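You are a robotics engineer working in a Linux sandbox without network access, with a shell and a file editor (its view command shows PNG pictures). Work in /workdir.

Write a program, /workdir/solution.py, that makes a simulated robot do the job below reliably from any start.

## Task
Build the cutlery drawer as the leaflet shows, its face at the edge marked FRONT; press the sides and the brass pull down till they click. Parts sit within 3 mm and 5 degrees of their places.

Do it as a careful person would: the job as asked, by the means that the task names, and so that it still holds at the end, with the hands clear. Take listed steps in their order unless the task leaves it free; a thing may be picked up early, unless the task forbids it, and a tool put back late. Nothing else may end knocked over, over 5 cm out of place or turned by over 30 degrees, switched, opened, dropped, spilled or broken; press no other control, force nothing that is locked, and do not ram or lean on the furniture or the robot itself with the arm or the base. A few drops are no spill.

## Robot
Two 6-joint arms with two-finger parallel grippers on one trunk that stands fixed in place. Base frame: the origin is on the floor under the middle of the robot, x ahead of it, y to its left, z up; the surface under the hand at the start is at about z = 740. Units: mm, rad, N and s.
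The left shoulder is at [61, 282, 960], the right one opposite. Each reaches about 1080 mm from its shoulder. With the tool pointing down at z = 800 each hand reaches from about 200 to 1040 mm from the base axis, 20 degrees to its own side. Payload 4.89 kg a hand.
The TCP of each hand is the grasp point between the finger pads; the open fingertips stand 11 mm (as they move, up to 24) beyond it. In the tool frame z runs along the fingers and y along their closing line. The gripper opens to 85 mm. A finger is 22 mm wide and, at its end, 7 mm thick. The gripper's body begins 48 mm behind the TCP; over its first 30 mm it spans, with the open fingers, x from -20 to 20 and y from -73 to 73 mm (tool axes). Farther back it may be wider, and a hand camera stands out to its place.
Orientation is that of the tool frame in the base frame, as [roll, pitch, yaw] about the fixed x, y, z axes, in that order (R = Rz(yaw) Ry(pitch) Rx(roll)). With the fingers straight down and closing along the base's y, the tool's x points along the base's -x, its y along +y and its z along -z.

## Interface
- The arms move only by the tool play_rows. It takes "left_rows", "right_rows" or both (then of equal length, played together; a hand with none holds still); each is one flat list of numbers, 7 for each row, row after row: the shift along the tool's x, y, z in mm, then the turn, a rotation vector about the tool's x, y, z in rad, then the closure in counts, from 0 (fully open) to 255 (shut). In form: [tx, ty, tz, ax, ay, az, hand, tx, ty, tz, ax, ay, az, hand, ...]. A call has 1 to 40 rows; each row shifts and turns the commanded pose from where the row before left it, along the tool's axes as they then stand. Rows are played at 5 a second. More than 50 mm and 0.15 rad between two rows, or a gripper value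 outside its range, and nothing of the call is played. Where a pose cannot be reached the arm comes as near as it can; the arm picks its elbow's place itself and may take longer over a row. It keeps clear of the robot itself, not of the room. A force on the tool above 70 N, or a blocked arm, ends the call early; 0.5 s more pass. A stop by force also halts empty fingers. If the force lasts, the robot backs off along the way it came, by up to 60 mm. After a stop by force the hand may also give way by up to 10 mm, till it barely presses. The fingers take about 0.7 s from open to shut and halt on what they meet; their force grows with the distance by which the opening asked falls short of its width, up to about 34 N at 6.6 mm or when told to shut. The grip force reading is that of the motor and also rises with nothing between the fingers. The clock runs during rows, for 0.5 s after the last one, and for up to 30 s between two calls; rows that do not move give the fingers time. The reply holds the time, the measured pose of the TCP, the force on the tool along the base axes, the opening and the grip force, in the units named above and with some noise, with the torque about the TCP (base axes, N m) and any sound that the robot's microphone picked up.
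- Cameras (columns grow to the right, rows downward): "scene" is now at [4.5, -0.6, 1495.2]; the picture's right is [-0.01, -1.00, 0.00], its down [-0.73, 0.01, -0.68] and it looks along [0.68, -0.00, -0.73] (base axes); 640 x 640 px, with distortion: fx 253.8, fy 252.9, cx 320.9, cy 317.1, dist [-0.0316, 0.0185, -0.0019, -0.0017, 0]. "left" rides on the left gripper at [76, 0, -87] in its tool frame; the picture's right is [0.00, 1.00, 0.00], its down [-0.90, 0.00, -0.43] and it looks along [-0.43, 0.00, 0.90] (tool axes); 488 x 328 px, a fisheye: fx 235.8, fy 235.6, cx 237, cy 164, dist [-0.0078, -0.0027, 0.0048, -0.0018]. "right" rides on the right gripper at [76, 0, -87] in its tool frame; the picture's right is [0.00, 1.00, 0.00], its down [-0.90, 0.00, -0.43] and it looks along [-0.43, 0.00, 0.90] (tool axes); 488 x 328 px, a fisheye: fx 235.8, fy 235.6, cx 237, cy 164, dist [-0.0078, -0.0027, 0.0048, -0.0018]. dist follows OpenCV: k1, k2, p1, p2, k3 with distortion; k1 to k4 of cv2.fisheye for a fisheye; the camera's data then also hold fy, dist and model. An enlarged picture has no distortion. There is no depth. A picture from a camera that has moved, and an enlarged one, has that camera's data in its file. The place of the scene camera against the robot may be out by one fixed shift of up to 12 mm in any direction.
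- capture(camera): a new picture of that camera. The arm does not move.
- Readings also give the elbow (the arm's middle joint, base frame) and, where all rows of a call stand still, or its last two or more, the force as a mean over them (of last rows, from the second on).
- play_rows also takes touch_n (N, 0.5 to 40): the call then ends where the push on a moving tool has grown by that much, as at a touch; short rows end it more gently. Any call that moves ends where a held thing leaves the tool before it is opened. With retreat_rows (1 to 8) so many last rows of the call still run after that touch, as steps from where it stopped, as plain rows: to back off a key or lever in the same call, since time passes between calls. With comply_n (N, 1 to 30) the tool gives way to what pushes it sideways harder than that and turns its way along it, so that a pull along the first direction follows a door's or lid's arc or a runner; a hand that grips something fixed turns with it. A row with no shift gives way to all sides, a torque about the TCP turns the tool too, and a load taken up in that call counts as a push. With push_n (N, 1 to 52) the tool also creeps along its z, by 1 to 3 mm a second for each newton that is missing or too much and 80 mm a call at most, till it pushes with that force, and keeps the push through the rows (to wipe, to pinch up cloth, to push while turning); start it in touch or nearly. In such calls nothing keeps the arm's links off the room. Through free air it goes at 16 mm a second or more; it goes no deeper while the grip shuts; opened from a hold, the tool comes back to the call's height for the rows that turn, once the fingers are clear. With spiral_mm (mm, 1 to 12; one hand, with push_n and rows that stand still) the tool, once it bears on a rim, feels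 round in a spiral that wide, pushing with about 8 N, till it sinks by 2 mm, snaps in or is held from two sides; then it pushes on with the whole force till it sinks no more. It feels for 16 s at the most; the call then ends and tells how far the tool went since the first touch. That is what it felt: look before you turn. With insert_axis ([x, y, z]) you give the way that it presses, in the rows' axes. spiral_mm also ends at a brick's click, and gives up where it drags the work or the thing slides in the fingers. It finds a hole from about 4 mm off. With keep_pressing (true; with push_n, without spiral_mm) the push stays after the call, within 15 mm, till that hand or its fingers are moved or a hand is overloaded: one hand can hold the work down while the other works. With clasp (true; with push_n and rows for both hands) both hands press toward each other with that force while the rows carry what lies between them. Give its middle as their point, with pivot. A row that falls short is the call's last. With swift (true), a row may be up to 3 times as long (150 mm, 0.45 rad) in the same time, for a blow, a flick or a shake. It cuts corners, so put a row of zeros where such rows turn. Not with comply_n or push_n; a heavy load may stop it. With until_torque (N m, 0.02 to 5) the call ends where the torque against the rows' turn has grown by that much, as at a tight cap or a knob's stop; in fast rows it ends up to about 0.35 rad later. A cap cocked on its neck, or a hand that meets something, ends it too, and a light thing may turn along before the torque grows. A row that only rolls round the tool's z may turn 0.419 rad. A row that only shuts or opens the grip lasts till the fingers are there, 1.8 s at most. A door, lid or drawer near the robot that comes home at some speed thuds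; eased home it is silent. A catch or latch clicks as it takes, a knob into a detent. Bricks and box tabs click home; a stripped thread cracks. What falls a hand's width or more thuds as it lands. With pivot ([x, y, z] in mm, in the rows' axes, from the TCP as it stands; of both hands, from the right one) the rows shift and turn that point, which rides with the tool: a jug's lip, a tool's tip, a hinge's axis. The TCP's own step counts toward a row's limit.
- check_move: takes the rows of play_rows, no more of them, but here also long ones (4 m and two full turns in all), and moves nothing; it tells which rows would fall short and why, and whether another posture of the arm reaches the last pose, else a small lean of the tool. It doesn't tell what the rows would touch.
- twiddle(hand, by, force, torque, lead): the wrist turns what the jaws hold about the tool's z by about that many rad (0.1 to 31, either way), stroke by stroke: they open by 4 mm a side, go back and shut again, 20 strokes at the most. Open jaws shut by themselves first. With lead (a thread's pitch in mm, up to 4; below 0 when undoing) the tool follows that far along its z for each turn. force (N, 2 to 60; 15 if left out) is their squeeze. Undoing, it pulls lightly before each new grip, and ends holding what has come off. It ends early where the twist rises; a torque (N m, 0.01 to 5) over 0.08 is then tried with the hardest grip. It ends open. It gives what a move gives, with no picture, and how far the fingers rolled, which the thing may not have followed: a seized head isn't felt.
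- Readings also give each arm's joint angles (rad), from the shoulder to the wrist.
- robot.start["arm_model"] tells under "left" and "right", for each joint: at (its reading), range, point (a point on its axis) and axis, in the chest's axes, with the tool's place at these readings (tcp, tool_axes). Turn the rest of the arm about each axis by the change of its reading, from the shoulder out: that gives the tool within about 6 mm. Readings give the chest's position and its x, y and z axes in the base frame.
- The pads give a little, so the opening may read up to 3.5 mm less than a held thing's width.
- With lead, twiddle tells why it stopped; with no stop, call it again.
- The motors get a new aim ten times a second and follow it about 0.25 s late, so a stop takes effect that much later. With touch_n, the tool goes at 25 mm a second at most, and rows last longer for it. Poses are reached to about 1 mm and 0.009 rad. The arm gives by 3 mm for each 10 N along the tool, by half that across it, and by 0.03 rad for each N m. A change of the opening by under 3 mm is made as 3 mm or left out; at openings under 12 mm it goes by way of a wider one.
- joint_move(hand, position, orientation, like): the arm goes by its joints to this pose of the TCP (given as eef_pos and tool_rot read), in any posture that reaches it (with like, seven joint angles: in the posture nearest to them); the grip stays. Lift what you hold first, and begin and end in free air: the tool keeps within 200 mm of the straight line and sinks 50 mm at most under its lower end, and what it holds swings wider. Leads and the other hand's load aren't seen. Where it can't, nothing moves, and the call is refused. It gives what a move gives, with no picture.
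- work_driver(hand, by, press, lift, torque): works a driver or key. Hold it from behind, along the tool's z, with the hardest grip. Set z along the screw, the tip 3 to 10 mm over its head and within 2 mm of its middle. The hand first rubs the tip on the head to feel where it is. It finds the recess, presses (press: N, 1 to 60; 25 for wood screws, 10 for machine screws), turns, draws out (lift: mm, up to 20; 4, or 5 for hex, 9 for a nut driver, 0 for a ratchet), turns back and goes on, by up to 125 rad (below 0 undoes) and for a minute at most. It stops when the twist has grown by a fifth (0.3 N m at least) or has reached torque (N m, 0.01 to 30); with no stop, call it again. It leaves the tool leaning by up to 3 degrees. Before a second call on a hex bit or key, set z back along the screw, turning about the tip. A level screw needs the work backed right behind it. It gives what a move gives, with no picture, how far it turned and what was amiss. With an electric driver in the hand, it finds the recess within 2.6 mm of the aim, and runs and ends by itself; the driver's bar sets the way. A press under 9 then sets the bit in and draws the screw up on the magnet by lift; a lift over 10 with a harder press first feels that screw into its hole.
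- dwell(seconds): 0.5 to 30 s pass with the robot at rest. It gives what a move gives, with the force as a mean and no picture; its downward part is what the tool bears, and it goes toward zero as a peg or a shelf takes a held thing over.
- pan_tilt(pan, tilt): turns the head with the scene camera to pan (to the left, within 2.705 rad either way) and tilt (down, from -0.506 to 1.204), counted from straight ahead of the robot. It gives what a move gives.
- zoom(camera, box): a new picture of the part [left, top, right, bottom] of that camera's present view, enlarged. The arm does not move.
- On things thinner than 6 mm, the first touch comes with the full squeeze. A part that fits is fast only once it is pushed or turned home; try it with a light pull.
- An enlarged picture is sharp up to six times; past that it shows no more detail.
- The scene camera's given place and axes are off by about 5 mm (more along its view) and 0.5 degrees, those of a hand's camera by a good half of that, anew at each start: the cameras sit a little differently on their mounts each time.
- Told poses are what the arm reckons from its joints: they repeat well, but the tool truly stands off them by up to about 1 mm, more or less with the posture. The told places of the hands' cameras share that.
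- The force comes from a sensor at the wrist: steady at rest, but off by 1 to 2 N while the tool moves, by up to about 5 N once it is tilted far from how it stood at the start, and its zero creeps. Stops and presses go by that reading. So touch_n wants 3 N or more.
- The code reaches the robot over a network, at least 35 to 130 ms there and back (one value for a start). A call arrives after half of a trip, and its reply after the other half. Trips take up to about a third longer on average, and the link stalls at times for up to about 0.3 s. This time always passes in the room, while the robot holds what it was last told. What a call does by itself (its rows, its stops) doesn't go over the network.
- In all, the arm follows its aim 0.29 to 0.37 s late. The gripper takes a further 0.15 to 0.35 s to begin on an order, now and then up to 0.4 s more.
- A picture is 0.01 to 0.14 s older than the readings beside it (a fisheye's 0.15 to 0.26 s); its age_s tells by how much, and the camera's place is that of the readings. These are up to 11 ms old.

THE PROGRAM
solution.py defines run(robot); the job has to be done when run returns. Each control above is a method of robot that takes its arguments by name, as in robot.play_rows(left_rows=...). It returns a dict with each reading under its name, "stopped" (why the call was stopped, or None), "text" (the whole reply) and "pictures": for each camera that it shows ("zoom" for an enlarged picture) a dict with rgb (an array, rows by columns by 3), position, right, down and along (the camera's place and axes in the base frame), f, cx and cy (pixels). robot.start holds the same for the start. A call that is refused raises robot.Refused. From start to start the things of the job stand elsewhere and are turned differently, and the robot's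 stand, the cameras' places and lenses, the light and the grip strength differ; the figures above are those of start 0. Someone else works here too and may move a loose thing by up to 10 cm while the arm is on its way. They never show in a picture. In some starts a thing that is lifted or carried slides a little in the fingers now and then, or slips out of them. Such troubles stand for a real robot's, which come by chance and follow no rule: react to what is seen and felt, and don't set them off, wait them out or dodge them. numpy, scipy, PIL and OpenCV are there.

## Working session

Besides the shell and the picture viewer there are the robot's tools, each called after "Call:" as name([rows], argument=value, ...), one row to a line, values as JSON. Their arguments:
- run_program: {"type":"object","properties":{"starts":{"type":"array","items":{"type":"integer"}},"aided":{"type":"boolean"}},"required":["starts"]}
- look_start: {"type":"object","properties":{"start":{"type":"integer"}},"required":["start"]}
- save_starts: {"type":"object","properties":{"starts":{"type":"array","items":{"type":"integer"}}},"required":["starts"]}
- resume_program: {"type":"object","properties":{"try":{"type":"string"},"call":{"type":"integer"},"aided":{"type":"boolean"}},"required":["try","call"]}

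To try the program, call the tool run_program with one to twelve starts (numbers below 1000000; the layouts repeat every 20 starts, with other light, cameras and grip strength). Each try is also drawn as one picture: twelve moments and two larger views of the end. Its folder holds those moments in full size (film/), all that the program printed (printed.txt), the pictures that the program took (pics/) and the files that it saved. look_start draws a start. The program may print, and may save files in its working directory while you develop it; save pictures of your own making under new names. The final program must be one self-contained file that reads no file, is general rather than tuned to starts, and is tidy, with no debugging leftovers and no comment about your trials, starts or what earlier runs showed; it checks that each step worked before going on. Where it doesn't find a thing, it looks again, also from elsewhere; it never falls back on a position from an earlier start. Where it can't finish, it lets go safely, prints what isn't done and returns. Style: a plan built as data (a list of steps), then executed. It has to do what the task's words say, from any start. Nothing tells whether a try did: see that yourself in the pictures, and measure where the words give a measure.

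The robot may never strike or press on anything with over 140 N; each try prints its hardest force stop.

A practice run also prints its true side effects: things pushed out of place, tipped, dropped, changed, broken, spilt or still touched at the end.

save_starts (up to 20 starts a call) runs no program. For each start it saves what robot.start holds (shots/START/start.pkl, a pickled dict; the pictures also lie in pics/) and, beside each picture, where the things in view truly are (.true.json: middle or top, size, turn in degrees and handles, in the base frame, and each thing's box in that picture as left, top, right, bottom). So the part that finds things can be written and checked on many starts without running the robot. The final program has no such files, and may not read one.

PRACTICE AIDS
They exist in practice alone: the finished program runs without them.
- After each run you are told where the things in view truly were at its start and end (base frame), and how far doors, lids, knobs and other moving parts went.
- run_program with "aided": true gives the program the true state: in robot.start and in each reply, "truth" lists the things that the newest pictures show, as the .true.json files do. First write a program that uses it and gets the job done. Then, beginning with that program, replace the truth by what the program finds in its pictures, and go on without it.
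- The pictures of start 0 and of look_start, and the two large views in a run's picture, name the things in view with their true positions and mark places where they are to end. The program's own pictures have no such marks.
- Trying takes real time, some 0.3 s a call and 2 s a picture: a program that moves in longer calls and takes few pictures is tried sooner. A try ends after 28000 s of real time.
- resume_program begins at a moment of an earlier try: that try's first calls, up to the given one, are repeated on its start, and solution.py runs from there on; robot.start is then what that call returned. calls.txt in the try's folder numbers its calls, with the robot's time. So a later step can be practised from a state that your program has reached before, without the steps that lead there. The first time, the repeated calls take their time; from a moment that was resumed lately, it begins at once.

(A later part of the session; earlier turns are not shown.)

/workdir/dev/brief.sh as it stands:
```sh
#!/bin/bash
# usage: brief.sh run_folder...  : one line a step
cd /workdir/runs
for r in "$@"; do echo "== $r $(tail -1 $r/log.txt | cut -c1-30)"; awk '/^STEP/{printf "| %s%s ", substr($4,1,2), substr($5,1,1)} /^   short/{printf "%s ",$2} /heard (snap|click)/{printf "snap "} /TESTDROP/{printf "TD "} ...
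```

Call:
run_program(starts=[260,261,262,263,264,265,266,267,268,269])

```text
start 260: the program ran to its end; ended at 876 s after 501 calls; force stops 0; side effects: none; picture: runs/048_start260/film.png
truly, at the start (base frame, mm): drawer bottom middle [842.0, 29.0, 746.0], turned -90.0 degrees; inner front middle [725.0, -295.0, 784.0], turned -90.0 degrees; drawer back middle [770.0, -295.0, 784.0], turned -90.0 degrees; cross divider middle [620.0, -49.0, 762.0], turned 67.0 degrees; long divider middle [815.0, 310.0, 772.0], turned 0.0 degrees; long divider middle [815.0, 348.0, 772.0], turned 0.0 degrees; long divider middle [815.0, 386.0, 772.0], turned 0.0 degrees; short divider middle [769.0, 424.0, 772.0], turned 0.0 degrees; short divider middle [861.0, 424.0, 772.0], turned 0.0 degrees; drawer face middle [832.0, -295.0, 797.0], turned -90.0 degrees; top till middle [1065.0, -342.0, 751.0], turned -63.0 degrees; left drawer side middle [815.0, 269.0, 779.0], turned -90.0 degrees; right drawer side middle [815.0, 225.0, 779.0], turned -90.0 degrees; edge pull middle [960.0, 338.0, 748.0], turned 96.0 degrees
truly, at the end (base frame, mm): drawer bottom middle [717.0, 20.0, 746.0], turned -96.0 degrees; inner front middle [594.0, 33.0, 786.0], turned -96.0 degrees; drawer back middle [839.0, 6.0, 786.0], turned -96.0 degrees; cross divider middle [775.0, 13.0, 774.0], turned -96.0 degrees; long divider middle [691.0, 81.0, 774.0], turned -6.0 degrees; long divider middle [678.0, -35.0, 774.0], turned -6.0 degrees; long divider middle [685.0, 23.0, 774.0], turned -6.0 degrees; short divider middle [811.0, 48.0, 774.0], turned -6.0 degrees; short divider middle [802.0, -29.0, 774.0], turned -6.0 degrees; drawer face middle [584.0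, 35.0, 790.0], turned -96.0 degrees; top till middle [803.0, 10.0, 808.0], turned -96.0 degrees; left drawer side middle [730.0, 142.0, 782.0], turned -96.0 degrees; right drawer side middle [704.0, -103.0, 782.0], turned -96.0 degrees; edge pull middle [563.0, 37.0, 829.0], turned -96.0 degrees

start 261: the program ran to its end; ended at 1042 s after 565 calls; force stops 0; side effects: none; picture: runs/048_start261/film.png
truly, at the start (base frame, mm): drawer bottom middle [852.0, 54.0, 746.0], turned 90.0 degrees; inner front middle [775.0, -245.0, 784.0], turned -90.0 degrees; drawer back middle [820.0, -245.0, 784.0], turned -90.0 degrees; cross divider middle [660.0, -167.0, 762.0], turned -74.0 degrees; long divider middle [865.0, 360.0, 772.0], turned 0.0 degrees; long divider middle [865.0, 398.0, 772.0], turned 0.0 degrees; long divider middle [865.0, 436.0, 772.0], turned 0.0 degrees; short divider middle [819.0, 474.0, 772.0], turned 0.0 degrees; short divider middle [911.0, 474.0, 772.0], turned 0.0 degrees; drawer face middle [882.0, -245.0, 797.0], turned -90.0 degrees; top till middle [1107.0, -232.0, 751.0], turned 157.0 degrees; left drawer side middle [865.0, 319.0, 779.0], turned -90.0 degrees; right drawer side middle [865.0, 275.0, 779.0], turned -90.0 degrees; edge pull middle [1070.0, 344.0, 748.0], turned -2.0 degrees
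truly, at the end (base frame, mm): drawer bottom middle [738.0, 59.0, 746.0], turned 93.0 degrees; inner front middle [861.0, 66.0, 786.0], turned 93.0 degrees; drawer back middle [615.0, 52.0, 786.0], turned 93.0 degrees; cross divider middle [680.0, 56.0, 774.0], turned 93.0 degrees; long divider middle [774.0, 3.0, 774.0], turned 3.0 degrees; long divider middle [770.0, 61.0, 774.0], turned 3.0 degrees; long divider middle [768.0, 119.0, 774.0], turned 3.0 degrees; short divider middle [650.0, 15.0, 774.0], turned 3.0 degrees; short divider middle [645.0, 93.0, 774.0], turned 3.0 degrees; drawer face middle [871.0, 66.0, 790.0], turned 93.0 degrees; top till middle [650.0, 54.0, 808.0], turned -87.0 degrees; left drawer side middle [744.0, -64.0, 782.0], turned 93.0 degrees; right drawer side middle [731.0, 182.0, 782.0], turned 93.0 degrees; edge pull middle [891.0, 67.0, 830.0], turned 93.0 degrees

start 262: the program ran to its end; ended at 853 s after 478 calls; force stops 0; side effects: none; picture: runs/048_start262/film.png
truly, at the start (base frame, mm): drawer bottom middle [630.0, -107.0, 746.0], turned -8.0 degrees; inner front middle [675.0, -445.0, 784.0], turned -90.0 degrees; drawer back middle [720.0, -445.0, 784.0], turned -90.0 degrees; cross divider middle [545.0, -435.0, 762.0], turned 107.0 degrees; long divider middle [765.0, 160.0, 772.0], turned 0.0 degrees; long divider middle [765.0, 198.0, 772.0], turned 0.0 degrees; long divider middle [765.0, 236.0, 772.0], turned 0.0 degrees; short divider middle [719.0, 274.0, 772.0], turned 0.0 degrees; short divider middle [811.0, 274.0, 772.0], turned 0.0 degrees; drawer face middle [782.0, -445.0, 797.0], turned -90.0 degrees; top till middle [1009.0, -401.0, 751.0], turned -19.0 degrees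; left drawer side middle [765.0, 119.0, 779.0], turned -90.0 degrees; right drawer side middle [765.0, 75.0, 779.0], turned -90.0 degrees; edge pull middle [863.0, -85.0, 748.0], turned -108.0 degrees
truly, at the end (base frame, mm): drawer bottom middle [630.0, -106.0, 746.0], turned -8.0 degrees; inner front middle [613.0, -228.0, 786.0], turned -8.0 degrees; drawer back middle [647.0, 16.0, 786.0], turned -8.0 degrees; cross divider middle [639.0, -49.0, 774.0], turned -8.0 degrees; long divider middle [569.0, -131.0, 774.0], turned -98.0 degrees; long divider middle [626.0, -139.0, 774.0], turned -98.0 degrees; long divider middle [683.0, -147.0, 774.0], turned -98.0 degrees; short divider middle [605.0, -11.0, 774.0], turned -97.0 degrees; short divider middle [682.0, -23.0, 774.0], turned -98.0 degrees; drawer face middle [611.0, -239.0, 790.0], turned -8.0 degrees; top till middle [644.0, -19.0, 808.0], turned -8.0 degrees; left drawer side middle [509.0, -89.0, 782.0], turned -8.0 degrees; right drawer side middle [752.0, -124.0, 782.0], turned -8.0 degrees; edge pull middle [608.0, -260.0, 829.0], turned -8.0 degrees

start 263: the program ran to its end; ended at 911 s after 529 calls; force stops 0; side effects: none; picture: runs/048_start263/film.png
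truly, at the start (base frame, mm): drawer bottom middle [888.0, -49.0, 746.0], turned 178.0 degrees; inner front middle [775.0, -395.0, 784.0], turned -90.0 degrees; drawer back middle [820.0, -395.0, 784.0], turned -90.0 degrees; cross divider middle [667.0, -134.0, 762.0], turned -117.0 degrees; long divider middle [865.0, 210.0, 772.0], turned 0.0 degrees; long divider middle [865.0, 248.0, 772.0], turned 0.0 degrees; long divider middle [865.0, 286.0, 772.0], turned 0.0 degrees; short divider middle [819.0, 324.0, 772.0], turned 0.0 degrees; short divider middle [911.0, 324.0, 772.0], turned 0.0 degrees; drawer face middle [882.0, -395.0, 797.0], turned -90.0 degrees; top till middle [1106.0, -342.0, 751.0], turned 36.0 degrees; left drawer side middle [865.0, 169.0, 779.0], turned -90.0 degrees; right drawer side middle [865.0, 125.0, 779.0], turned -90.0 degrees; edge pull middle [861.0, 440.0, 748.0], turned -165.0 degrees
truly, at the end (base frame, mm): drawer bottom middle [736.0, -85.0, 746.0], turned -177.0 degrees; inner front middle [729.0, 38.0, 786.0], turned -177.0 degrees; drawer back middle [744.0, -208.0, 786.0], turned -177.0 degrees; cross divider middle [740.0, -143.0, 774.0], turned -177.0 degrees; long divider middle [792.0, -50.0, 774.0], turned -87.0 degrees; long divider middle [734.0, -53.0, 774.0], turned -87.0 degrees; long divider middle [677.0, -57.0, 774.0], turned -87.0 degrees; short divider middle [781.0, -174.0, 774.0], turned -87.0 degrees; short divider middle [703.0, -178.0, 774.0], turned -87.0 degrees; drawer face middle [730.0, 48.0, 790.0], turned -177.0 degrees; top till middle [742.0, -172.0, 808.0], turned 3.0 degrees; left drawer side middle [859.0, -78.0, 782.0], turned -177.0 degrees; right drawer side middle [614.0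, -92.0, 782.0], turned -177.0 degrees; edge pull middle [728.0, 69.0, 829.0], turned -177.0 degrees

start 264: the program ran to its end; ended at 1184 s after 609 calls; force stops 0; side effects: none; picture: runs/048_start264/film.png
truly, at the start (base frame, mm): drawer bottom middle [834.0, -102.0, 746.0], turned -92.0 degrees; inner front middle [775.0, -445.0, 784.0], turned -90.0 degrees; drawer back middle [820.0, -445.0, 784.0], turned -90.0 degrees; cross divider middle [864.0, -257.0, 762.0], turned -4.0 degrees; long divider middle [865.0, 160.0, 772.0], turned 0.0 degrees; long divider middle [865.0, 198.0, 772.0], turned 0.0 degrees; long divider middle [865.0, 236.0, 772.0], turned 0.0 degrees; short divider middle [819.0, 274.0, 772.0], turned 0.0 degrees; short divider middle [911.0, 274.0, 772.0], turned 0.0 degrees; drawer face middle [936.0, -435.0, 787.0], turned 93.0 degrees; top till middle [1025.0, -521.0, 751.0], turned -87.0 degrees; left drawer side middle [865.0, 119.0, 779.0], turned -90.0 degrees; right drawer side middle [865.0, 75.0, 779.0], turned -90.0 degrees; edge pull middle [873.0, 358.0, 748.0], turned 84.0 degrees
truly, at the end (base frame, mm): drawer bottom middle [735.0, -114.0, 746.0], turned -89.0 degrees; inner front middle [612.0, -117.0, 786.0], turned -88.0 degrees; drawer back middle [858.0, -110.0, 786.0], turned -89.0 degrees; cross divider middle [792.0, -113.0, 775.0], turned -88.0 degrees; long divider middle [701.0, -57.0, 774.0], turned 1.0 degrees; long divider middle [702.0, -115.0, 774.0], turned 1.0 degrees; long divider middle [704.0, -173.0, 774.0], turned 1.0 degrees; short divider middle [824.0, -73.0, 774.0], turned 2.0 degrees; short divider middle [826.0, -151.0, 774.0], turned 2.0 degrees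; drawer face middle [601.0, -116.0, 790.0], turned -89.0 degrees; top till middle [823.0, -111.0, 808.0], turned -88.0 degrees; left drawer side middle [732.0, 9.0, 782.0], turned -88.0 degrees; right drawer side middle [738.0, -237.0, 782.0], turned -89.0 degrees; edge pull middle [580.0, -117.0, 829.0], turned -88.0 degrees

start 265: the program ran to its end; ended at 880 s after 503 calls; force stops 0; side effects: none; picture: runs/048_start265/film.png
truly, at the start (base frame, mm): drawer bottom middle [804.0, -21.0, 746.0], turned -87.0 degrees; inner front middle [675.0, -345.0, 784.0], turned -90.0 degrees; drawer back middle [720.0, -345.0, 784.0], turned -90.0 degrees; cross divider middle [535.0, -127.0, 762.0], turned 87.0 degrees; long divider middle [765.0, 260.0, 772.0], turned 0.0 degrees; long divider middle [765.0, 298.0, 772.0], turned 0.0 degrees; long divider middle [765.0, 336.0, 772.0], turned 0.0 degrees; short divider middle [719.0, 374.0, 772.0], turned 0.0 degrees; short divider middle [811.0, 374.0, 772.0], turned 0.0 degrees; drawer face middle [782.0, -345.0, 797.0], turned -90.0 degrees; top till middle [935.0, -387.0, 751.0], turned 158.0 degrees; left drawer side middle [765.0, 219.0, 779.0], turned -90.0 degrees; right drawer side middle [765.0, 175.0, 779.0], turned -90.0 degrees; edge pull middle [956.0, 201.0, 748.0], turned 111.0 degrees
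truly, at the end (base frame, mm): drawer bottom middle [717.0, -43.0, 746.0], turned -90.0 degrees; inner front middle [594.0, -44.0, 786.0], turned -90.0 degrees; drawer back middle [841.0, -42.0, 786.0], turned -90.0 degrees; cross divider middle [776.0, -43.0, 774.0], turned -90.0 degrees; long divider middle [686.0, 15.0, 774.0], turned 0.0 degrees; long divider middle [684.0, -43.0, 774.0], turned 0.0 degrees; long divider middle [685.0, -101.0, 774.0], turned 0.0 degrees; short divider middle [808.0, -4.0, 774.0], turned 0.0 degrees; short divider middle [809.0, -81.0, 774.0], turned 0.0 degrees; drawer face middle [584.0, -43.0, 790.0], turned -90.0 degrees; top till middle [806.0, -43.0, 808.0], turned -90.0 degrees; left drawer side middle [717.0, 80.0, 782.0], turned -90.0 degrees; right drawer side middle [718.0, -166.0, 782.0], turned -90.0 degrees; edge pull middle [563.0, -43.0, 829.0], turned -90.0 degrees

start 266: the program ran to its end; ended at 944 s after 551 calls; force stops 0; side effects: none; picture: runs/048_start266/film.png
truly, at the start (base frame, mm): drawer bottom middle [772.0, -73.0, 746.0], turned -83.0 degrees; inner front middle [675.0, -395.0, 784.0], turned -90.0 degrees; drawer back middle [720.0, -395.0, 784.0], turned -90.0 degrees; cross divider middle [616.0, -174.0, 772.0], turned -145.0 degrees; long divider middle [765.0, 210.0, 772.0], turned 0.0 degrees; long divider middle [765.0, 248.0, 772.0], turned 0.0 degrees; long divider middle [765.0, 286.0, 772.0], turned 0.0 degrees; short divider middle [719.0, 324.0, 772.0], turned 0.0 degrees; short divider middle [811.0, 324.0, 772.0], turned 0.0 degrees; drawer face middle [782.0, -395.0, 797.0], turned -90.0 degrees; top till middle [941.0, -440.0, 751.0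], turned -94.0 degrees; left drawer side middle [765.0, 169.0, 779.0], turned -90.0 degrees; right drawer side middle [765.0, 125.0, 779.0], turned -90.0 degrees; edge pull middle [1011.0, 216.0, 748.0], turned 98.0 degrees
truly, at the end (base frame, mm): drawer bottom middle [683.0, -95.0, 746.0], turned -84.0 degrees; inner front middle [561.0, -108.0, 786.0], turned -84.0 degrees; drawer back middle [805.0, -81.0, 786.0], turned -84.0 degrees; cross divider middle [741.0, -88.0, 774.0], turned -84.0 degrees; long divider middle [645.0, -40.0, 774.0], turned 6.0 degrees; long divider middle [657.0, -156.0, 774.0], turned 6.0 degrees; long divider middle [651.0, -98.0, 774.0], turned 6.0 degrees; short divider middle [769.0, -46.0, 774.0], turned 6.0 degrees; short divider middle [777.0, -124.0, 774.0], turned 6.0 degrees; drawer face middle [550.0, -108.0, 790.0], turned -84.0 degrees; top till middle [770.0, -85.0, 808.0], turned -84.0 degrees; left drawer side middle [670.0, 28.0, 782.0], turned -84.0 degrees; right drawer side middle [696.0, -217.0, 782.0], turned -84.0 degrees; edge pull middle [529.0, -110.0, 829.0], turned -84.0 degrees

start 267: the program ran to its end; ended at 1033 s after 567 calls; force stops 0; side effects: none; picture: runs/048_start267/film.png
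truly, at the start (base frame, mm): drawer bottom middle [609.0, 91.0, 746.0], turned -90.0 degrees; inner front middle [625.0, -245.0, 784.0], turned -90.0 degrees; drawer back middle [670.0, -245.0, 784.0], turned -90.0 degrees; cross divider middle [599.0, -78.0, 762.0], turned -169.0 degrees; long divider middle [715.0, 360.0, 772.0], turned 0.0 degrees; long divider middle [715.0, 398.0, 772.0], turned 0.0 degrees; long divider middle [715.0, 436.0, 772.0], turned 0.0 degrees; short divider middle [669.0, 474.0, 772.0], turned 0.0 degrees; short divider middle [761.0, 474.0, 772.0], turned 0.0 degrees; drawer face middle [732.0, -245.0, 797.0], turned -90.0 degrees; top till middle [832.0, -288.0, 751.0], turned 90.0 degrees; left drawer side middle [715.0, 319.0, 779.0], turned -90.0 degrees; right drawer side middle [715.0, 275.0, 779.0], turned -90.0 degrees; edge pull middle [838.0, 11.0, 748.0], turned 152.0 degrees
truly, at the end (base frame, mm): drawer bottom middle [612.0, 74.0, 746.0], turned -90.0 degrees; inner front middle [489.0, 73.0, 786.0], turned -90.0 degrees; drawer back middle [735.0, 75.0, 786.0], turned -90.0 degrees; cross divider middle [670.0, 74.0, 774.0], turned -89.0 degrees; long divider middle [579.0, 131.0, 774.0], turned 1.0 degrees; long divider middle [579.0, 73.0, 774.0], turned 1.0 degrees; long divider middle [579.0, 15.0, 774.0], turned 1.0 degrees; short divider middle [702.0, 114.0, 774.0], turned -179.0 degrees; short divider middle [703.0, 36.0, 774.0], turned 1.0 degrees; drawer face middle [479.0, 73.0, 790.0], turned -90.0 degrees; top till middle [701.0, 75.0, 808.0], turned 90.0 degrees; left drawer side middle [611.0, 197.0, 782.0], turned -89.0 degrees; right drawer side middle [613.0, -49.0, 782.0], turned -89.0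 degrees; edge pull middle [458.0, 72.0, 830.0], turned -90.0 degrees

start 268: the program ran to its end; ended at 1208 s after 650 calls; force stops 0; side effects: none; picture: runs/048_start268/film.png
truly, at the start (base frame, mm): drawer bottom middle [694.0, -77.0, 746.0], turned 99.0 degrees; inner front middle [725.0, -395.0, 784.0], turned -90.0 degrees; drawer back middle [770.0, -395.0, 784.0], turned -90.0 degrees; cross divider middle [726.0, -234.0, 762.0], turned -179.0 degrees; long divider middle [815.0, 210.0, 772.0], turned 0.0 degrees; long divider middle [815.0, 248.0, 772.0], turned 0.0 degrees; long divider middle [815.0, 286.0, 772.0], turned 0.0 degrees; short divider middle [769.0, 324.0, 772.0], turned 0.0 degrees; short divider middle [861.0, 324.0, 772.0], turned 0.0 degrees; drawer face middle [898.0, -395.0, 787.0], turned 87.0 degrees; top till middle [1068.0, -407.0, 751.0], turned 96.0 degrees; left drawer side middle [815.0, 169.0, 779.0], turned -90.0 degrees; right drawer side middle [815.0, 125.0, 779.0], turned -90.0 degrees; edge pull middle [920.0, -75.0, 748.0], turned -153.0 degrees
truly, at the end (base frame, mm): drawer bottom middle [708.0, -95.0, 746.0], turned 97.0 degrees; inner front middle [830.0, -80.0, 786.0], turned 97.0 degrees; drawer back middle [585.0, -111.0, 786.0], turned 97.0 degrees; cross divider middle [650.0, -103.0, 774.0], turned 97.0 degrees; long divider middle [747.0, -149.0, 774.0], turned 7.0 degrees; long divider middle [733.0, -34.0, 774.0], turned 7.0 degrees; long divider middle [740.0, -91.0, 774.0], turned 7.0 degrees; short divider middle [613.0, -68.0, 774.0], turned 7.0 degrees; short divider middle [623.0, -146.0, 774.0], turned 7.0 degrees; drawer face middle [840.0, -79.0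, 790.0], turned 97.0 degrees; top till middle [620.0, -106.0, 808.0], turned 97.0 degrees; left drawer side middle [723.0, -217.0, 782.0], turned 97.0 degrees; right drawer side middle [692.0, 27.0, 782.0], turned 97.0 degrees; edge pull middle [861.0, -77.0, 829.0], turned 97.0 degrees

start 269: the program ran to its end; ended at 907 s after 532 calls; force stops 0; side effects: none; picture: runs/048_start269/film.png
truly, at the start (base frame, mm): drawer bottom middle [689.0, 104.0, 746.0], turned -94.0 degrees; inner front middle [625.0, -245.0, 784.0], turned -90.0 degrees; drawer back middle [670.0, -245.0, 784.0], turned -90.0 degrees; cross divider middle [692.0, 50.0, 774.0], turned 167.0 degrees; long divider middle [715.0, 360.0, 772.0], turned 0.0 degrees; long divider middle [715.0, 398.0, 772.0], turned 0.0 degrees; long divider middle [715.0, 436.0, 772.0], turned 0.0 degrees; short divider middle [669.0, 474.0, 772.0], turned 0.0 degrees; short divider middle [761.0, 474.0, 772.0], turned 0.0 degrees; drawer face middle [732.0, -245.0, 797.0], turned -90.0 degrees; top till middle [891.0, -259.0, 751.0], turned -109.0 degrees; left drawer side middle [715.0, 319.0, 779.0], turned -90.0 degrees; right drawer side middle [715.0, 275.0, 779.0], turned -90.0 degrees; edge pull middle [1008.0, 349.0, 748.0], turned 148.0 degrees
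truly, at the end (base frame, mm): drawer bottom middle [667.0, 70.0, 746.0], turned -91.0 degrees; inner front middle [544.0, 73.0, 786.0], turned -91.0 degrees; drawer back middle [790.0, 67.0, 786.0], turned -91.0 degrees; cross divider middle [725.0, 69.0, 774.0], turned -91.0 degrees; long divider middle [636.0, 129.0, 774.0], turned -2.0 degrees; long divider middle [635.0, 71.0, 774.0], turned -2.0 degrees; long divider middle [633.0, 13.0, 774.0], turned -2.0 degrees; short divider middle [758.0, 107.0, 774.0], turned -1.0 degrees; short divider middle [757.0, 29.0, 774.0], turned -2.0 degrees; drawer face middle [534.0, 73.0, 790.0], turned -91.0 degrees; top till middle [755.0, 68.0, 808.0], turned -92.0 degrees; left drawer side middle [670.0, 193.0, 782.0], turned -91.0 degrees; right drawer side middle [664.0, -53.0, 782.0], turned -91.0 degrees; edge pull middle [513.0, 74.0, 830.0], turned -91.0 degrees
```

```bash
cd /workdir; bash dev/brief.sh $(ls runs | grep ^048) | cut -c1-420; cat runs/048*/printed.txt | head
```

```text
== 048_start260 end 876 501 cpu 83.718599845
|  |  set_down drag | les 1.6 press snap | ris 2.0 press snap | inf -0.8 | ba 0.6 | crd -0.1 | lod -0.5 | lod -0.3 | lod -0.5 | shd 0.0 | shd 0.8 | fa -0.7 | pu 0.3 press snap | ti -0.1 |  |  
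== 048_start261 end 1042 565 cpu 145.411757052
|  |  set_down drag | les 1.3 press snap | ris 1.0 press snap | inf -0.2 | ba THUD <the back slipped out of the right hand> find 0.2 | crd -3.0 | lod 0.0 | lod 0.6 | lod 0.1 | shd -0.6 | shd <the short divider isn't where it was> find -0.4 | fa -0.7 | pu drag find set_down <the pull slipped out of the left hand> find 0.8 press snap | ti -0.2 |  |  
== 048_start262 end 853 478 cpu 157.621828012
|  |  | les 1.5 press snap | ris <the right side slipped out of the right hand> find press <the right side stands higher than it seemed> press snap | inf -0.2 | ba 0.2 | crd -0.2 | lod -0.2 | lod -0.0 | lod -0.0 | shd -0.1 | shd 0.2 | fa -0.3 | pu 1.2 press snap | ti -0.0 |  |  
== 048_start263 end 911 529 cpu 160.822083996
|  |  set_down drag | les 2.3 press snap | ris 1.4 press snap | inf 0.4 | ba -0.3 | crd -0.2 | lod -0.2 | lod -0.2 | lod -0.3 | shd -0.1 | shd -0.0 | fa -0.4 | pu 1.1 press snap | ti -0.7 |  |  
== 048_start264 end 1184 609 cpu 243.038904012
|  |  set_down drag <the bottom isn't at its site> drag | les 1.1 press snap | ris 1.8 press snap | inf 4.9 | ba 0.2 | crd 0.4 | lod 0.3 | lod 0.2 | lod 2.7 | shd -0.4 | shd -0.6 | fa -0.2 | pu <the pull slipped out of the left hand> find 0.8 press snap | ti THUD <the till slipped out of the right hand> find -0.7 |  |  
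== 048_start265 end 880 503 cpu 120.346699422
|  |  set_down drag | les 1.5 press snap | ris 2.0 press snap | inf -0.3 | ba 0.4 | crd 0.5 | lod -0.4 | lod 0.1 | lod -0.6 | shd -0.3 | shd 0.0 | fa -0.7 | pu 0.3 press snap | ti -0.2 |  |  
== 048_start266 end 944 551 cpu 148.243028017
|  |  set_down drag | les 1.3 press snap | ris 1.6 press snap | inf -0.0 | ba 63.7 0.1 | crd -0.2 | lod 5.1 | lod -0.1 | lod 0.3 | shd 0.4 | shd 0.4 | fa <the face slipped out of the right hand> find -0.6 | pu drag find 0.8 press snap | ti -0.4 |  |  
== 048_start267 end 1033 567 cpu 151.125646565
|  |  set_down drag | les 1.6 press snap | ris 1.8 press snap | inf 0.2 | ba 65.3 65.2 0.1 | crd -0.3 | lod 0.5 | lod 0.2 | lod -0.2 | shd <the short divider slipped out of the left hand> find hand_over 0.3 | shd -0.0 | fa -0.0 | pu 0.9 press snap | ti -0.4 |  |  
== 048_start268 end 1208 650 cpu 308.88708371
|  |  set_down set_down set_down drag | les 1.1 press snap | ris 1.9 press snap | inf -0.1 | ba -0.5 | crd -0.0 | lod <the long divider slipped out of the left hand> find drag find hand_over <the long divider slipped out of the left hand> find hand_over -0.2 | lod 0.0 | lod 0.5 | shd -0.3 | shd -0.0 | fa -0.3 | pu 1.8 press snap | ti -0.9 |  |  
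== 048_start269 end 907 532 cpu 121.805296427
|  |  set_down drag | les -1.3 press <the left side stands higher than it seemed> press snap | ris 2.1 press snap | inf 0.2 | ba 0.2 | crd 0.1 | lod -0.3 | lod -0.6 | lod -0.7 | shd -1.1 | shd 0.8 | fa -0.5 | pu drag find 1.1 press snap | ti -0.4 |  |  
```

```bash
cd /workdir; cat src/50_arm.py src/60_world.py src/75_cell.py
```

```text
# ---------------------------------------------------------------------------------------------
# The arms
# ---------------------------------------------------------------------------------------------

FULL_OPENING = 85.0
POINT_DOWN = np.diag([-1.0, 1.0, -1.0, 1.0])
CAMERA_MOUNT = shift(76, 0, -87) @ spin(Y, -0.445)
TURN_LIMIT = 3.02
LINK_WIDTHS = np.array([120.0, 115.0, 95.0, 90.0, 90.0, 85.0])
JOINT_CAPS = np.array([60.0, 57.0, 47.0, 45.0, 45.0, 0.0])


def tip_reach(opening):
    """How far the fingertips stand beyond the TCP."""
    return 24.0 - 57.0 * (1 - np.sqrt(1 - ((opening / 2 - 6.5) / 57.0) ** 2))


@lru_cache(maxsize=None)
def gripper_boxes(opening):
    """The gripper with its camera, in the tool frame; the first four boxes are the fingers."""
    pad, tip = opening / 2, tip_reach(opening)
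    knuckle = 57 + 5 * opening / FULL_OPENING, -63 - 24 * opening / FULL_OPENING
    layers = [(11, pad, pad + 7.5, tip - 38, tip),
              (11, pad + 3, pad + 13, tip - 38, tip - 10),
              (14, pad, pad + 21, tip - 45, tip - 38),
              (14, pad, pad + 31.5, tip - 57, tip - 45),
              (19, 7 + pad / 4, pad + 20, -60, tip - 50),
              (20, 0, knuckle[0] + 7, -95, -56)]
    spans = [(-x, x, side * y0, side * y1, z0, z1)
             for x, y0, y1, z0, z1 in layers for side in (-1, 1)]
    couplers = Boxes.bars([(0, side * (pad + 25.5), tip - 51) for side in (-1, 1)],
                          [(0, side * knuckle[0], knuckle[1]) for side in (-1, 1)], 13, 22)
    body = Boxes.spans(*spans, (-19, 19, -36, 36, -62, -51), (-30, 30, -42, 42, -88, -64),
                       (-40, 40, -44, 44, -200, -88), (-58, -30, -18, 18, -126, -79))
    camera = Boxes.spans((-13, 13, -16, 16, -30, -1), (-48, -13, -7, 7, -24, -11))
    return body + couplers + camera.at(CAMERA_MOUNT)


def look_down(place, yaw=0.0):
    return shift(*place) @ spin(Z, yaw) @ POINT_DOWN


@dataclass
class Posture:
    """How an arm stands: its reach to spare, its last joint's angle and its links' ends."""
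    spare: float
    turn: float
    links: np.ndarray

    @property
    def feasible(self):
        return self.spare > -2 and abs(self.turn) < TURN_LIMIT

    @property
    def easy(self):
        """Whether there is room left for corrections."""
        return self.spare > 4 and abs(self.turn) < TURN_LIMIT - 0.05

    @property
    def strain(self):
        return max(0, 30 - self.spare) / 25 + 10 * max(0, abs(self.turn) - TURN_LIMIT + 0.2)

    def boxes(self, overhangs=0.0):
        """The links, each longer at both ends by its overhang."""
        more = unit(np.diff(self.links, axis=0)) * np.reshape(overhangs, (-1, 1))
        return Boxes.bars(self.links[:-1] - more, self.links[1:] + more, LINK_WIDTHS, LINK_WIDTHS,
                          X + 0.3 * Y)


class Arm:
    """One arm: its kinematics, its moves and its load, whose pose in the tool frame is the hold."""

    def __init__(self, link, side):
        self.link, self.side = link, side
        self.sign = 1.0 if side == "left" else -1.0
        model = link.readings["arm_model"][side]
        points, across = np.array(model["point"]), unit(np.array(model["axis"][1]))
        in_plane = points - np.outer((points - points[0]) @ across, across)
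        tool_z = np.array(model["tool_axes"])[2]
        wrist_axis = np.array(model["axis"][5])
        wrist = points[5] + wrist_axis * ((points[6] - points[5]) @ wrist_axis)
        self.base = np.array(link.readings["chest position"]) + points[0]
        self.upper = np.linalg.norm(in_plane[3] - in_plane[1])
        self.fore = np.linalg.norm(in_plane[4] - in_plane[3])
        self.offset = (wrist - points[0]) @ across
        self.wrist_length = abs((wrist - points[4]) @ wrist_axis)
        self.tool_length = abs((model["tcp"] - wrist) @ tool_z)
        self.pitch_limit = model["range"][4][1] - 0.1
        self.aim, self.closure = self.pose, 0
        self.load, self.hold, self.grasp = None, None, None

    @property
    def pose(self):
        pose = shift(*self.link.readings[f"{self.side}_eef_pos"])
        angles = self.link.readings[f"{self.side}_tool_rot"]
        pose[:3, :3] = Rotation.from_euler("xyz", angles).as_matrix()
        return pose

    @property
    def opening(self):
        return self.link.readings[f"{self.side}_gripper_width"]

    @property
    def force(self):
        return np.array(self.link.readings[f"{self.side}_force"])

    def boxes(self, overhangs=0.0):
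        gripper = gripper_boxes(round(self.opening)).at(self.pose)
        return gripper + self.posture(self.pose).boxes(overhangs)

    def moving(self):
        """The boxes of the gripper and its load, in the tool frame."""
        gripper = gripper_boxes(round(self.opening))
        return gripper + self.load.shape.boxes.at(self.hold) if self.load else gripper

    def posture(self, pose):
        """The elbow-up posture that gives this pose."""
        wrist = pose[:3, 3] - self.tool_length * pose[:3, 2] - self.base
        radius = max(np.hypot(*wrist[:2]), 200.0)
        azimuth = np.arctan2(wrist[1], wrist[0]) - np.arcsin(self.offset / radius)
        ahead = np.array([np.cos(azimuth), np.sin(azimuth), 0.0])
        across = np.array([-ahead[1], ahead[0], 0.0])
        tool_ahead, tool_up = pose[:3, 2] @ ahead, pose[2, 2]
        bend = np.hypot(tool_ahead, tool_up)
        wrist_axis = (tool_ahead * Z - tool_up * ahead) / max(bend, 1e-6)
        end = wrist - self.wrist_length * wrist_axis - self.offset * across
        span = np.linalg.norm(end)
        cosine = (span ** 2 + self.upper ** 2 - self.fore ** 2) / (2 * span * self.upper)
        rise = np.arctan2(end[2], end @ ahead) + np.arccos(np.clip(cosine, -1, 1))
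        elbow = self.upper * (np.cos(rise) * ahead + np.sin(rise) * Z)
        forearm = np.arctan2((end - elbow) @ ahead, (end - elbow)[2]) % (2 * np.pi)
        pitch = forearm + np.arctan2(tool_ahead, -tool_up)
        spare = min(self.upper + self.fore - 4 - span, span - 260, 400 * (bend - 0.45),
                    400 * (self.pitch_limit - pitch))
        inside = self.offset * across
        links = self.base + np.array([inside, elbow + inside, elbow, end, end + inside, wrist,
                                      wrist + 140 * pose[:3, 2]])
        turn = np.arctan2(wrist_axis @ pose[:3, 1], -wrist_axis @ pose[:3, 0])
        return Posture(spare, turn, links)

    def way(self, start, goal, step=45.0, turn_step=0.13):
        """Poses on the straight way to the goal; the wrist turns round the side it has room on."""
        axis = np.cross(start[:3, 2], goal[:3, 2])
        swing = unit(axis) * np.arctan2(np.linalg.norm(axis), start[:3, 2] @ goal[:3, 2])
        twist = heading(inverse(make_pose(turn=swing) @ start) @ goal)
        by_joint = self.posture(goal).turn - self.posture(start).turn
        twist += 2 * np.pi * round((by_joint - twist) / (2 * np.pi))
        travel = goal[:3, 3] - start[:3, 3]
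        count = int(max(1, np.ceil(np.linalg.norm(travel) / step),
                        np.ceil(np.hypot(twist, np.linalg.norm(swing)) / turn_step)))
        return [moved_to(make_pose(turn=swing * t) @ start @ spin(Z, twist * t),
                         start[:3, 3] + travel * t) for t in np.arange(1, count + 1) / count]

    def rows(self, poses):
        """The rows that lead through the poses, with the aim that each one leaves."""
        rows, aims, aim = [], [], self.aim
        for pose in poses:
            step = difference(pose, aim)
            step = np.r_[step[:3].round(1), step[3:].round(4)]
            aim = aim @ make_pose(step[:3], step[3:])
            rows.append([*map(float, step), self.closure])
            aims.append(aim)
        return rows, aims

    def play(self, poses, **options):
        """Move through the poses; returns why the move was stopped, or None."""
        for first in range(0, len(poses), 40):
            rows, aims = self.rows(poses[first:first + 40])
            reply = self.link.call("play_rows", **{f"{self.side}_rows": sum(rows, [])}, **options)
            self.aim = self.pose if reply["stopped"] or "push_n" in options else aims[-1]
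            if self.load:
                self.follow_load(reply["stopped"] or "")
            if reply["stopped"]:
                return reply["stopped"]
        return None

    def follow_load(self, stop):
        self.load.pose = self.pose @ self.hold
        if "left the tool" in stop or self.opening < self.grasp.width - 4.5:
            part, self.load = self.load, None
            part.lose()
            raise Setback(f"the {part.name} slipped out of the {self.side} hand")

    def move(self, *goals, step=45.0):
        """Go through free air, on straight ways through the goals, and come to rest at the last."""
        poses = [self.aim]
        for goal in goals:
            poses += self.way(poses[-1], goal, step)
        for _ in range(3):
            stopped = self.play(poses[1:] + poses[-1:])
            if stopped:
                raise Setback(f"the {self.side} hand was stopped: {stopped}")
            astray = np.abs(difference(self.pose, goals[-1]))
            if astray[:3].max() < 1.0 and astray[3:].max() < 0.009:
                return
            self.aim = self.pose
            poses = [self.aim, *self.way(self.aim, goals[-1])]
        if astray[:3].max() > 6:
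            raise Setback(f"the {self.side} hand fell short of its goal")

    def touch(self, goal, force):
        """Go slowly toward the goal; returns whether something was met on the way."""
        return self.play(self.way(self.aim, goal, 4.0), touch_n=force) is not None

    def set_opening(self, opening):
        closure = int(round(255 * (1 - np.clip(opening / FULL_OPENING, 0, 1))))
        if closure != self.closure:
            self.closure = closure
            self.play([self.aim])


class Link:
    """The line to the robot; it keeps the newest readings, and counts the catches that hold."""

    def __init__(self, robot):
        self.robot = robot
        self.readings = dict(robot.start)
        self.latched, self.popped = 0, False

    def call(self, control, **arguments):
        try:
            reply = getattr(self.robot, control)(**arguments)
        except self.robot.Refused as refusal:
            raise Setback(f"{control} was refused: {refusal}") from refusal
        self.readings.update(reply)
        heard = reply["text"].partition("heard:")[2].partition("\n")[0]
        self.latched += heard.count("snap") + heard.count("click") - heard.count("pop")
        self.popped |= "pop" in heard
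        return reply


# ---------------------------------------------------------------------------------------------
# What is known of the things on the table
# ---------------------------------------------------------------------------------------------

RACK_FLOOR, RACK_HEIGHT, RACK_LENGTH = 10.0, 22.0, 160.0


def seat(name, x, y, foot=12.0, yaw=0.0):
    """A part's pose in the bottom's frame: x to the right, y away from the edge marked FRONT."""
    return shift(x, y, foot - 6 + SHAPES[name].half[2]) @ spin(Z, yaw)


@dataclass(eq=False)
class Part:
    """A thing with its pose, None while that isn't known, its seat once it is built in, the
    directions in which it wouldn't be dragged, and the tool's poses at which it wasn't grasped."""
    name: str
    pose: np.ndarray = None
    seat: np.ndarray = None
    last_pose: np.ndarray = None
    snags: tuple = ()
    misses: tuple = ()

    @property
    def shape(self):
        return SHAPES[self.name]

    def boxes(self):
        return self.shape.boxes.at(self.pose)

    def lose(self):
        self.last_pose, self.pose, self.seat = self.pose, None, None


def joined(boxes):
    return sum(boxes, Boxes())


def upright(shape, pose):
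    """Of the poses that leave the shape alike, the one whose z points most upward."""
    return max((pose @ turn for turn in shape.symmetries), key=lambda alike: round(alike[2, 2], 1))


def squared(pose):
    """The pose, turned so that the axis that is nearest to the upright is truly upright."""
    axis = pose[:3, np.abs(pose[2, :3]).argmax()]
    turn = np.cross(axis * np.sign(axis[2]), Z)
    return moved_to(spin(unit(turn), np.arcsin(np.linalg.norm(turn))) @ pose, pose[:3, 3])


def nearest_alike(shape, pose, other):
    """Of the poses that leave the shape alike, the one nearest to the other."""
    likes = (pose @ turn for turn in shape.symmetries)
    return min(likes, key=lambda alike: apart(shape, alike, other))


def apart(shape, pose, other):
    """How far the shape's corners move, at the most, from one pose to the other."""
    corners = shape.hull.corners()[0]
    return np.linalg.norm(carry(pose, corners) - carry(other, corners), axis=1).max()


def rack_slot(shape, pose):
    """The piece of rack under a part that stands in one."""
    foot = pose[2, 3] - shape.half[2] - TABLE
    if abs(pose[2, 2]) < 0.999 or abs(foot - RACK_FLOOR) > 3.5 or shape.half[1] > 10:
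        return Boxes()
    length, width = min(shape.half[0] + 5, RACK_LENGTH / 2), shape.half[1] + 8
    slot = Boxes.spans((-length, length, -width, width, 0, RACK_HEIGHT))
    return slot.at(shift(*pose[:2, 3], TABLE) @ spin(Z, heading(pose)))


class World:
    """The parts, the leaflet, the racks and the table's extent."""

    def __init__(self, names):
        self.bottom, self.leaflet = Part("bottom", seat=np.eye(4)), Part("leaflet")
        self.parts = [self.bottom] + [Part(name) for name in names]
        self.racks, self.drawer_doubted = Boxes(), False
        self.table = np.array([[400.0, -650.0], [1300.0, 650.0]])

    @property
    def built(self):
        return [part for part in self.parts if part.seat is not None]

    @property
    def loose(self):
        return [part for part in self.parts if part.seat is None and part.pose is not None]

    def next_part(self, name):
        """A part of this name that isn't built in yet."""
        return next(part for part in self.parts if part.name == name and part.seat is None)

    def solids(self, without=()):
        """The boxes of the parts and the leaflet."""
        boxes = joined(part.boxes() for part in self.parts
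                       if part.pose is not None and part not in without)
        if self.leaflet.pose is None or self.leaflet in without:
            return boxes
        foot = self.leaflet.pose @ shift(z=-self.leaflet.shape.half[2])
        prop = Boxes.spans((-215, 215, 80, 220, 0, 110)).at(
            shift(*foot[:3, 3]) @ spin(Z, heading(foot)))
        return boxes + self.leaflet.boxes().grown(10) + prop

    def edges(self, without=()):
        return sum((part.shape.edges.at(part.pose) for part in self.parts
                    if part.pose is not None and part not in without), self.bottom.shape.edges[:0])

    def obstacles(self, without=()):
        return self.solids(without) + self.racks

    def racked(self, part):
        slot = rack_slot(part.shape, part.pose)
        return len(slot) > 0 and slot.grown(-6).gap(self.racks) < 0

    def on_table(self, boxes, margin):
        return within(self.table + [[margin], [-margin]], boxes.corners()).all()

    def settled(self, shape, pose):
        """The pose, set squarely on the table or in a rack if it nearly is, and never too low."""
        square, corners = squared(pose), shape.boxes.at(pose).corners()
        rests = [shift(z=TABLE + floor - shape.hull.at(square).lowest()) @ square
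                 for floor in (0, RACK_FLOOR)]
        rest = min(rests, key=lambda rest: apart(shape, rest, pose))
        if apart(shape, rest, pose) < 5.5:
            return rest
        return shift(z=np.max(TABLE - corners[within(self.table, corners), 2], initial=0)) @ pose

    def accept(self, part, finding, least):
        """Note a finding that scores well enough; returns whether the part's pose is known."""
        if finding and finding.score >= least:
            part.pose = upright(part.shape, self.settled(part.shape, finding.pose))
        return part.pose is not None

    def around(self, place, distance):
        """The region of the table that lies round a place."""
        return np.clip(place[:2] + [[-distance], [distance]], *self.table)

    def set_drawer(self, pose):
        for part in self.built:
            part.pose = pose @ part.seat

    def drawer(self, colours=TINTS):
        """The built parts of these colours, as one shape without the edges in its joints."""
        shape = copy.copy(self.bottom.shape)
        parts = [part for part in self.built if part.shape.colour in colours]
        solids = [part.shape.boxes.at(part.seat) for part in parts]
        shape.boxes, shape.edges = joined(solids), shape.edges[:0]
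        for index, part in enumerate(parts):
            edges = part.shape.edges.at(part.seat)
            others = joined(solids[:index] + solids[index + 1:]).grown(1.5)
            shape.edges += edges[~others.contain(edges.points)]
        return shape

    def imagined(self):
        """A copy to try plans in."""
        other = copy.copy(self)
        other.parts = [copy.copy(part) for part in self.parts]
        other.bottom = other.parts[0]
        return other


# ---------------------------------------------------------------------------------------------
# The robot in its surroundings
# ---------------------------------------------------------------------------------------------

HAND_MOUNT = (1.8, 1.8, 4.5, 0.004, 0.004, 0.004)
SCENE_MOUNT = (10.0, 10.0, 12.0, 0.01, 0.01, 0.01)
HAND_DRIFT = (0.4, 0.5, 0.7, 0.002, 0.002, 0.0015)
SCENE_DRIFT = (1.5, 1.5, 2.0, 0.0005, 0.0005, 0.002)
REST_PLACE = np.array([420.0, 680.0, 1030.0])


def surroundings(place, radius):
    return place + radius * np.array([X, -X, Y, -Y])


class Cell:
    """The arms, the cameras, what is known of the table, and the part that is being dealt with."""

    def __init__(self, robot, names):
        self.link, self.world = Link(robot), World(names)
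        self.arms = [Arm(self.link, side) for side in HANDS]
        self.mounts = {side: Estimate(np.eye(4), HAND_MOUNT) for side in HANDS}
        self.mounts["scene"] = Estimate(np.eye(4), SCENE_MOUNT)
        self.first_pictures, self.part = {}, None
        self.overview = self.picture(robot.start["pictures"]["scene"], "scene")

    @property
    def clicked(self):
        """Whether a part that isn't counted as built in yet has clicked home."""
        return self.link.latched > sum(bool(part.shape.catches) for part in self.world.built)

    def other(self, arm):
        return self.arms[1 - self.arms.index(arm)]

    def picture(self, data, camera):
        arms = joined(arm.boxes(JOINT_CAPS) for arm in self.arms)
        picture = Picture(data, self.mounts[camera], arms, self.first_pictures.get(camera))
        self.first_pictures.setdefault(camera, picture)
        return picture

    def capture(self, arm):
        reply = self.link.call("capture", camera=arm.side)
        return self.picture(reply["pictures"][arm.side], arm.side)

    def zoom(self, camera, view, points):
        """An enlarged picture of the part of the camera's view that shows the points."""
        pixels = view.project(points)
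        low, high = pixels.min(0), pixels.max(0)
        size = np.clip((high - low).max() + 6, view.size.max() / 7, view.size.min())
        corner = np.clip((low + high - size) / 2, 0, view.size - size)
        box = [int(value) for value in (*corner, *(corner + size))]
        reply = self.link.call("zoom", camera=camera, box=box)
        return self.picture(reply["pictures"]["zoom"], camera)

    def from_afar(self, place, radius):
        """The scene camera's picture of what lies within the radius of a place."""
        return self.zoom("scene", self.overview, surroundings(place, radius))

    def close_ups(self, arm, part, from_afar=()):
        """The hand's picture of the part, enlarged too if that is small.  Where the scene camera's
        picture of some parts is added, both cameras get mounts that may be fitted to agree."""
        pictures = [self.capture(arm)]
        corners = part.shape.hull.at(part.pose).grown(12).corners()[0]
        if np.ptp(pictures[0].project(corners), axis=0).max() < 220:
            pictures.append(self.zoom(arm.side, pictures[0], corners))
        if from_afar:
            mount = Estimate(self.mounts[arm.side].pose, HAND_DRIFT)
            for picture in pictures:
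                picture.mount = mount
            corners = joined(each.boxes() for each in from_afar).grown(15).corners()
            pictures.append(self.zoom("scene", self.overview, corners.reshape(-1, 3)))
            pictures[-1].mount = Estimate(self.mounts["scene"].pose, SCENE_DRIFT)
        return pictures

    def route(self, arm, goal):
        obstacles = self.world.obstacles(without=[arm.load]) + self.other(arm).boxes()
        return plan_route(arm, goal, obstacles)

    def travel(self, arm, goal):
        """Move the arm, with its load, clear of all that is known."""
        route = self.route(arm, goal)
        if route is None:
            raise Setback(f"the {arm.side} hand has no clear way")
        arm.move(*route)

    def rest(self, arm):
        """Take the arm out of the way."""
        pose = look_down(REST_PLACE * (1, arm.sign, 1))
        if np.linalg.norm(arm.pose[:3, 3] - pose[:3, 3]) > 20:
            self.travel(arm, pose)

    def engage(self, arm):
        """Leave the table to this arm."""
        self.rest(self.other(arm))

    def view(self, arm, target, distance, turn=0.0):
        """A picture of the target by the arm's camera, or None if the arm can't get there."""
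        pose = viewpoint(arm, target, distance, turn, self.world.obstacles(without=[arm.load]))
        if pose is None or self.other(arm).load:
            return None
        self.engage(arm)
        route = self.route(arm, pose)
        if route is None:
            return None
        arm.move(*route)
        if not arm.load:
            arm.set_opening(FULL_OPENING)
        return self.capture(arm)

    def nearest(self, place):
        """The arms, first the one that is at work or else nearer to the place."""
        return sorted(self.arms, key=lambda arm: (not arm.load, np.linalg.norm(arm.base - place)))
```

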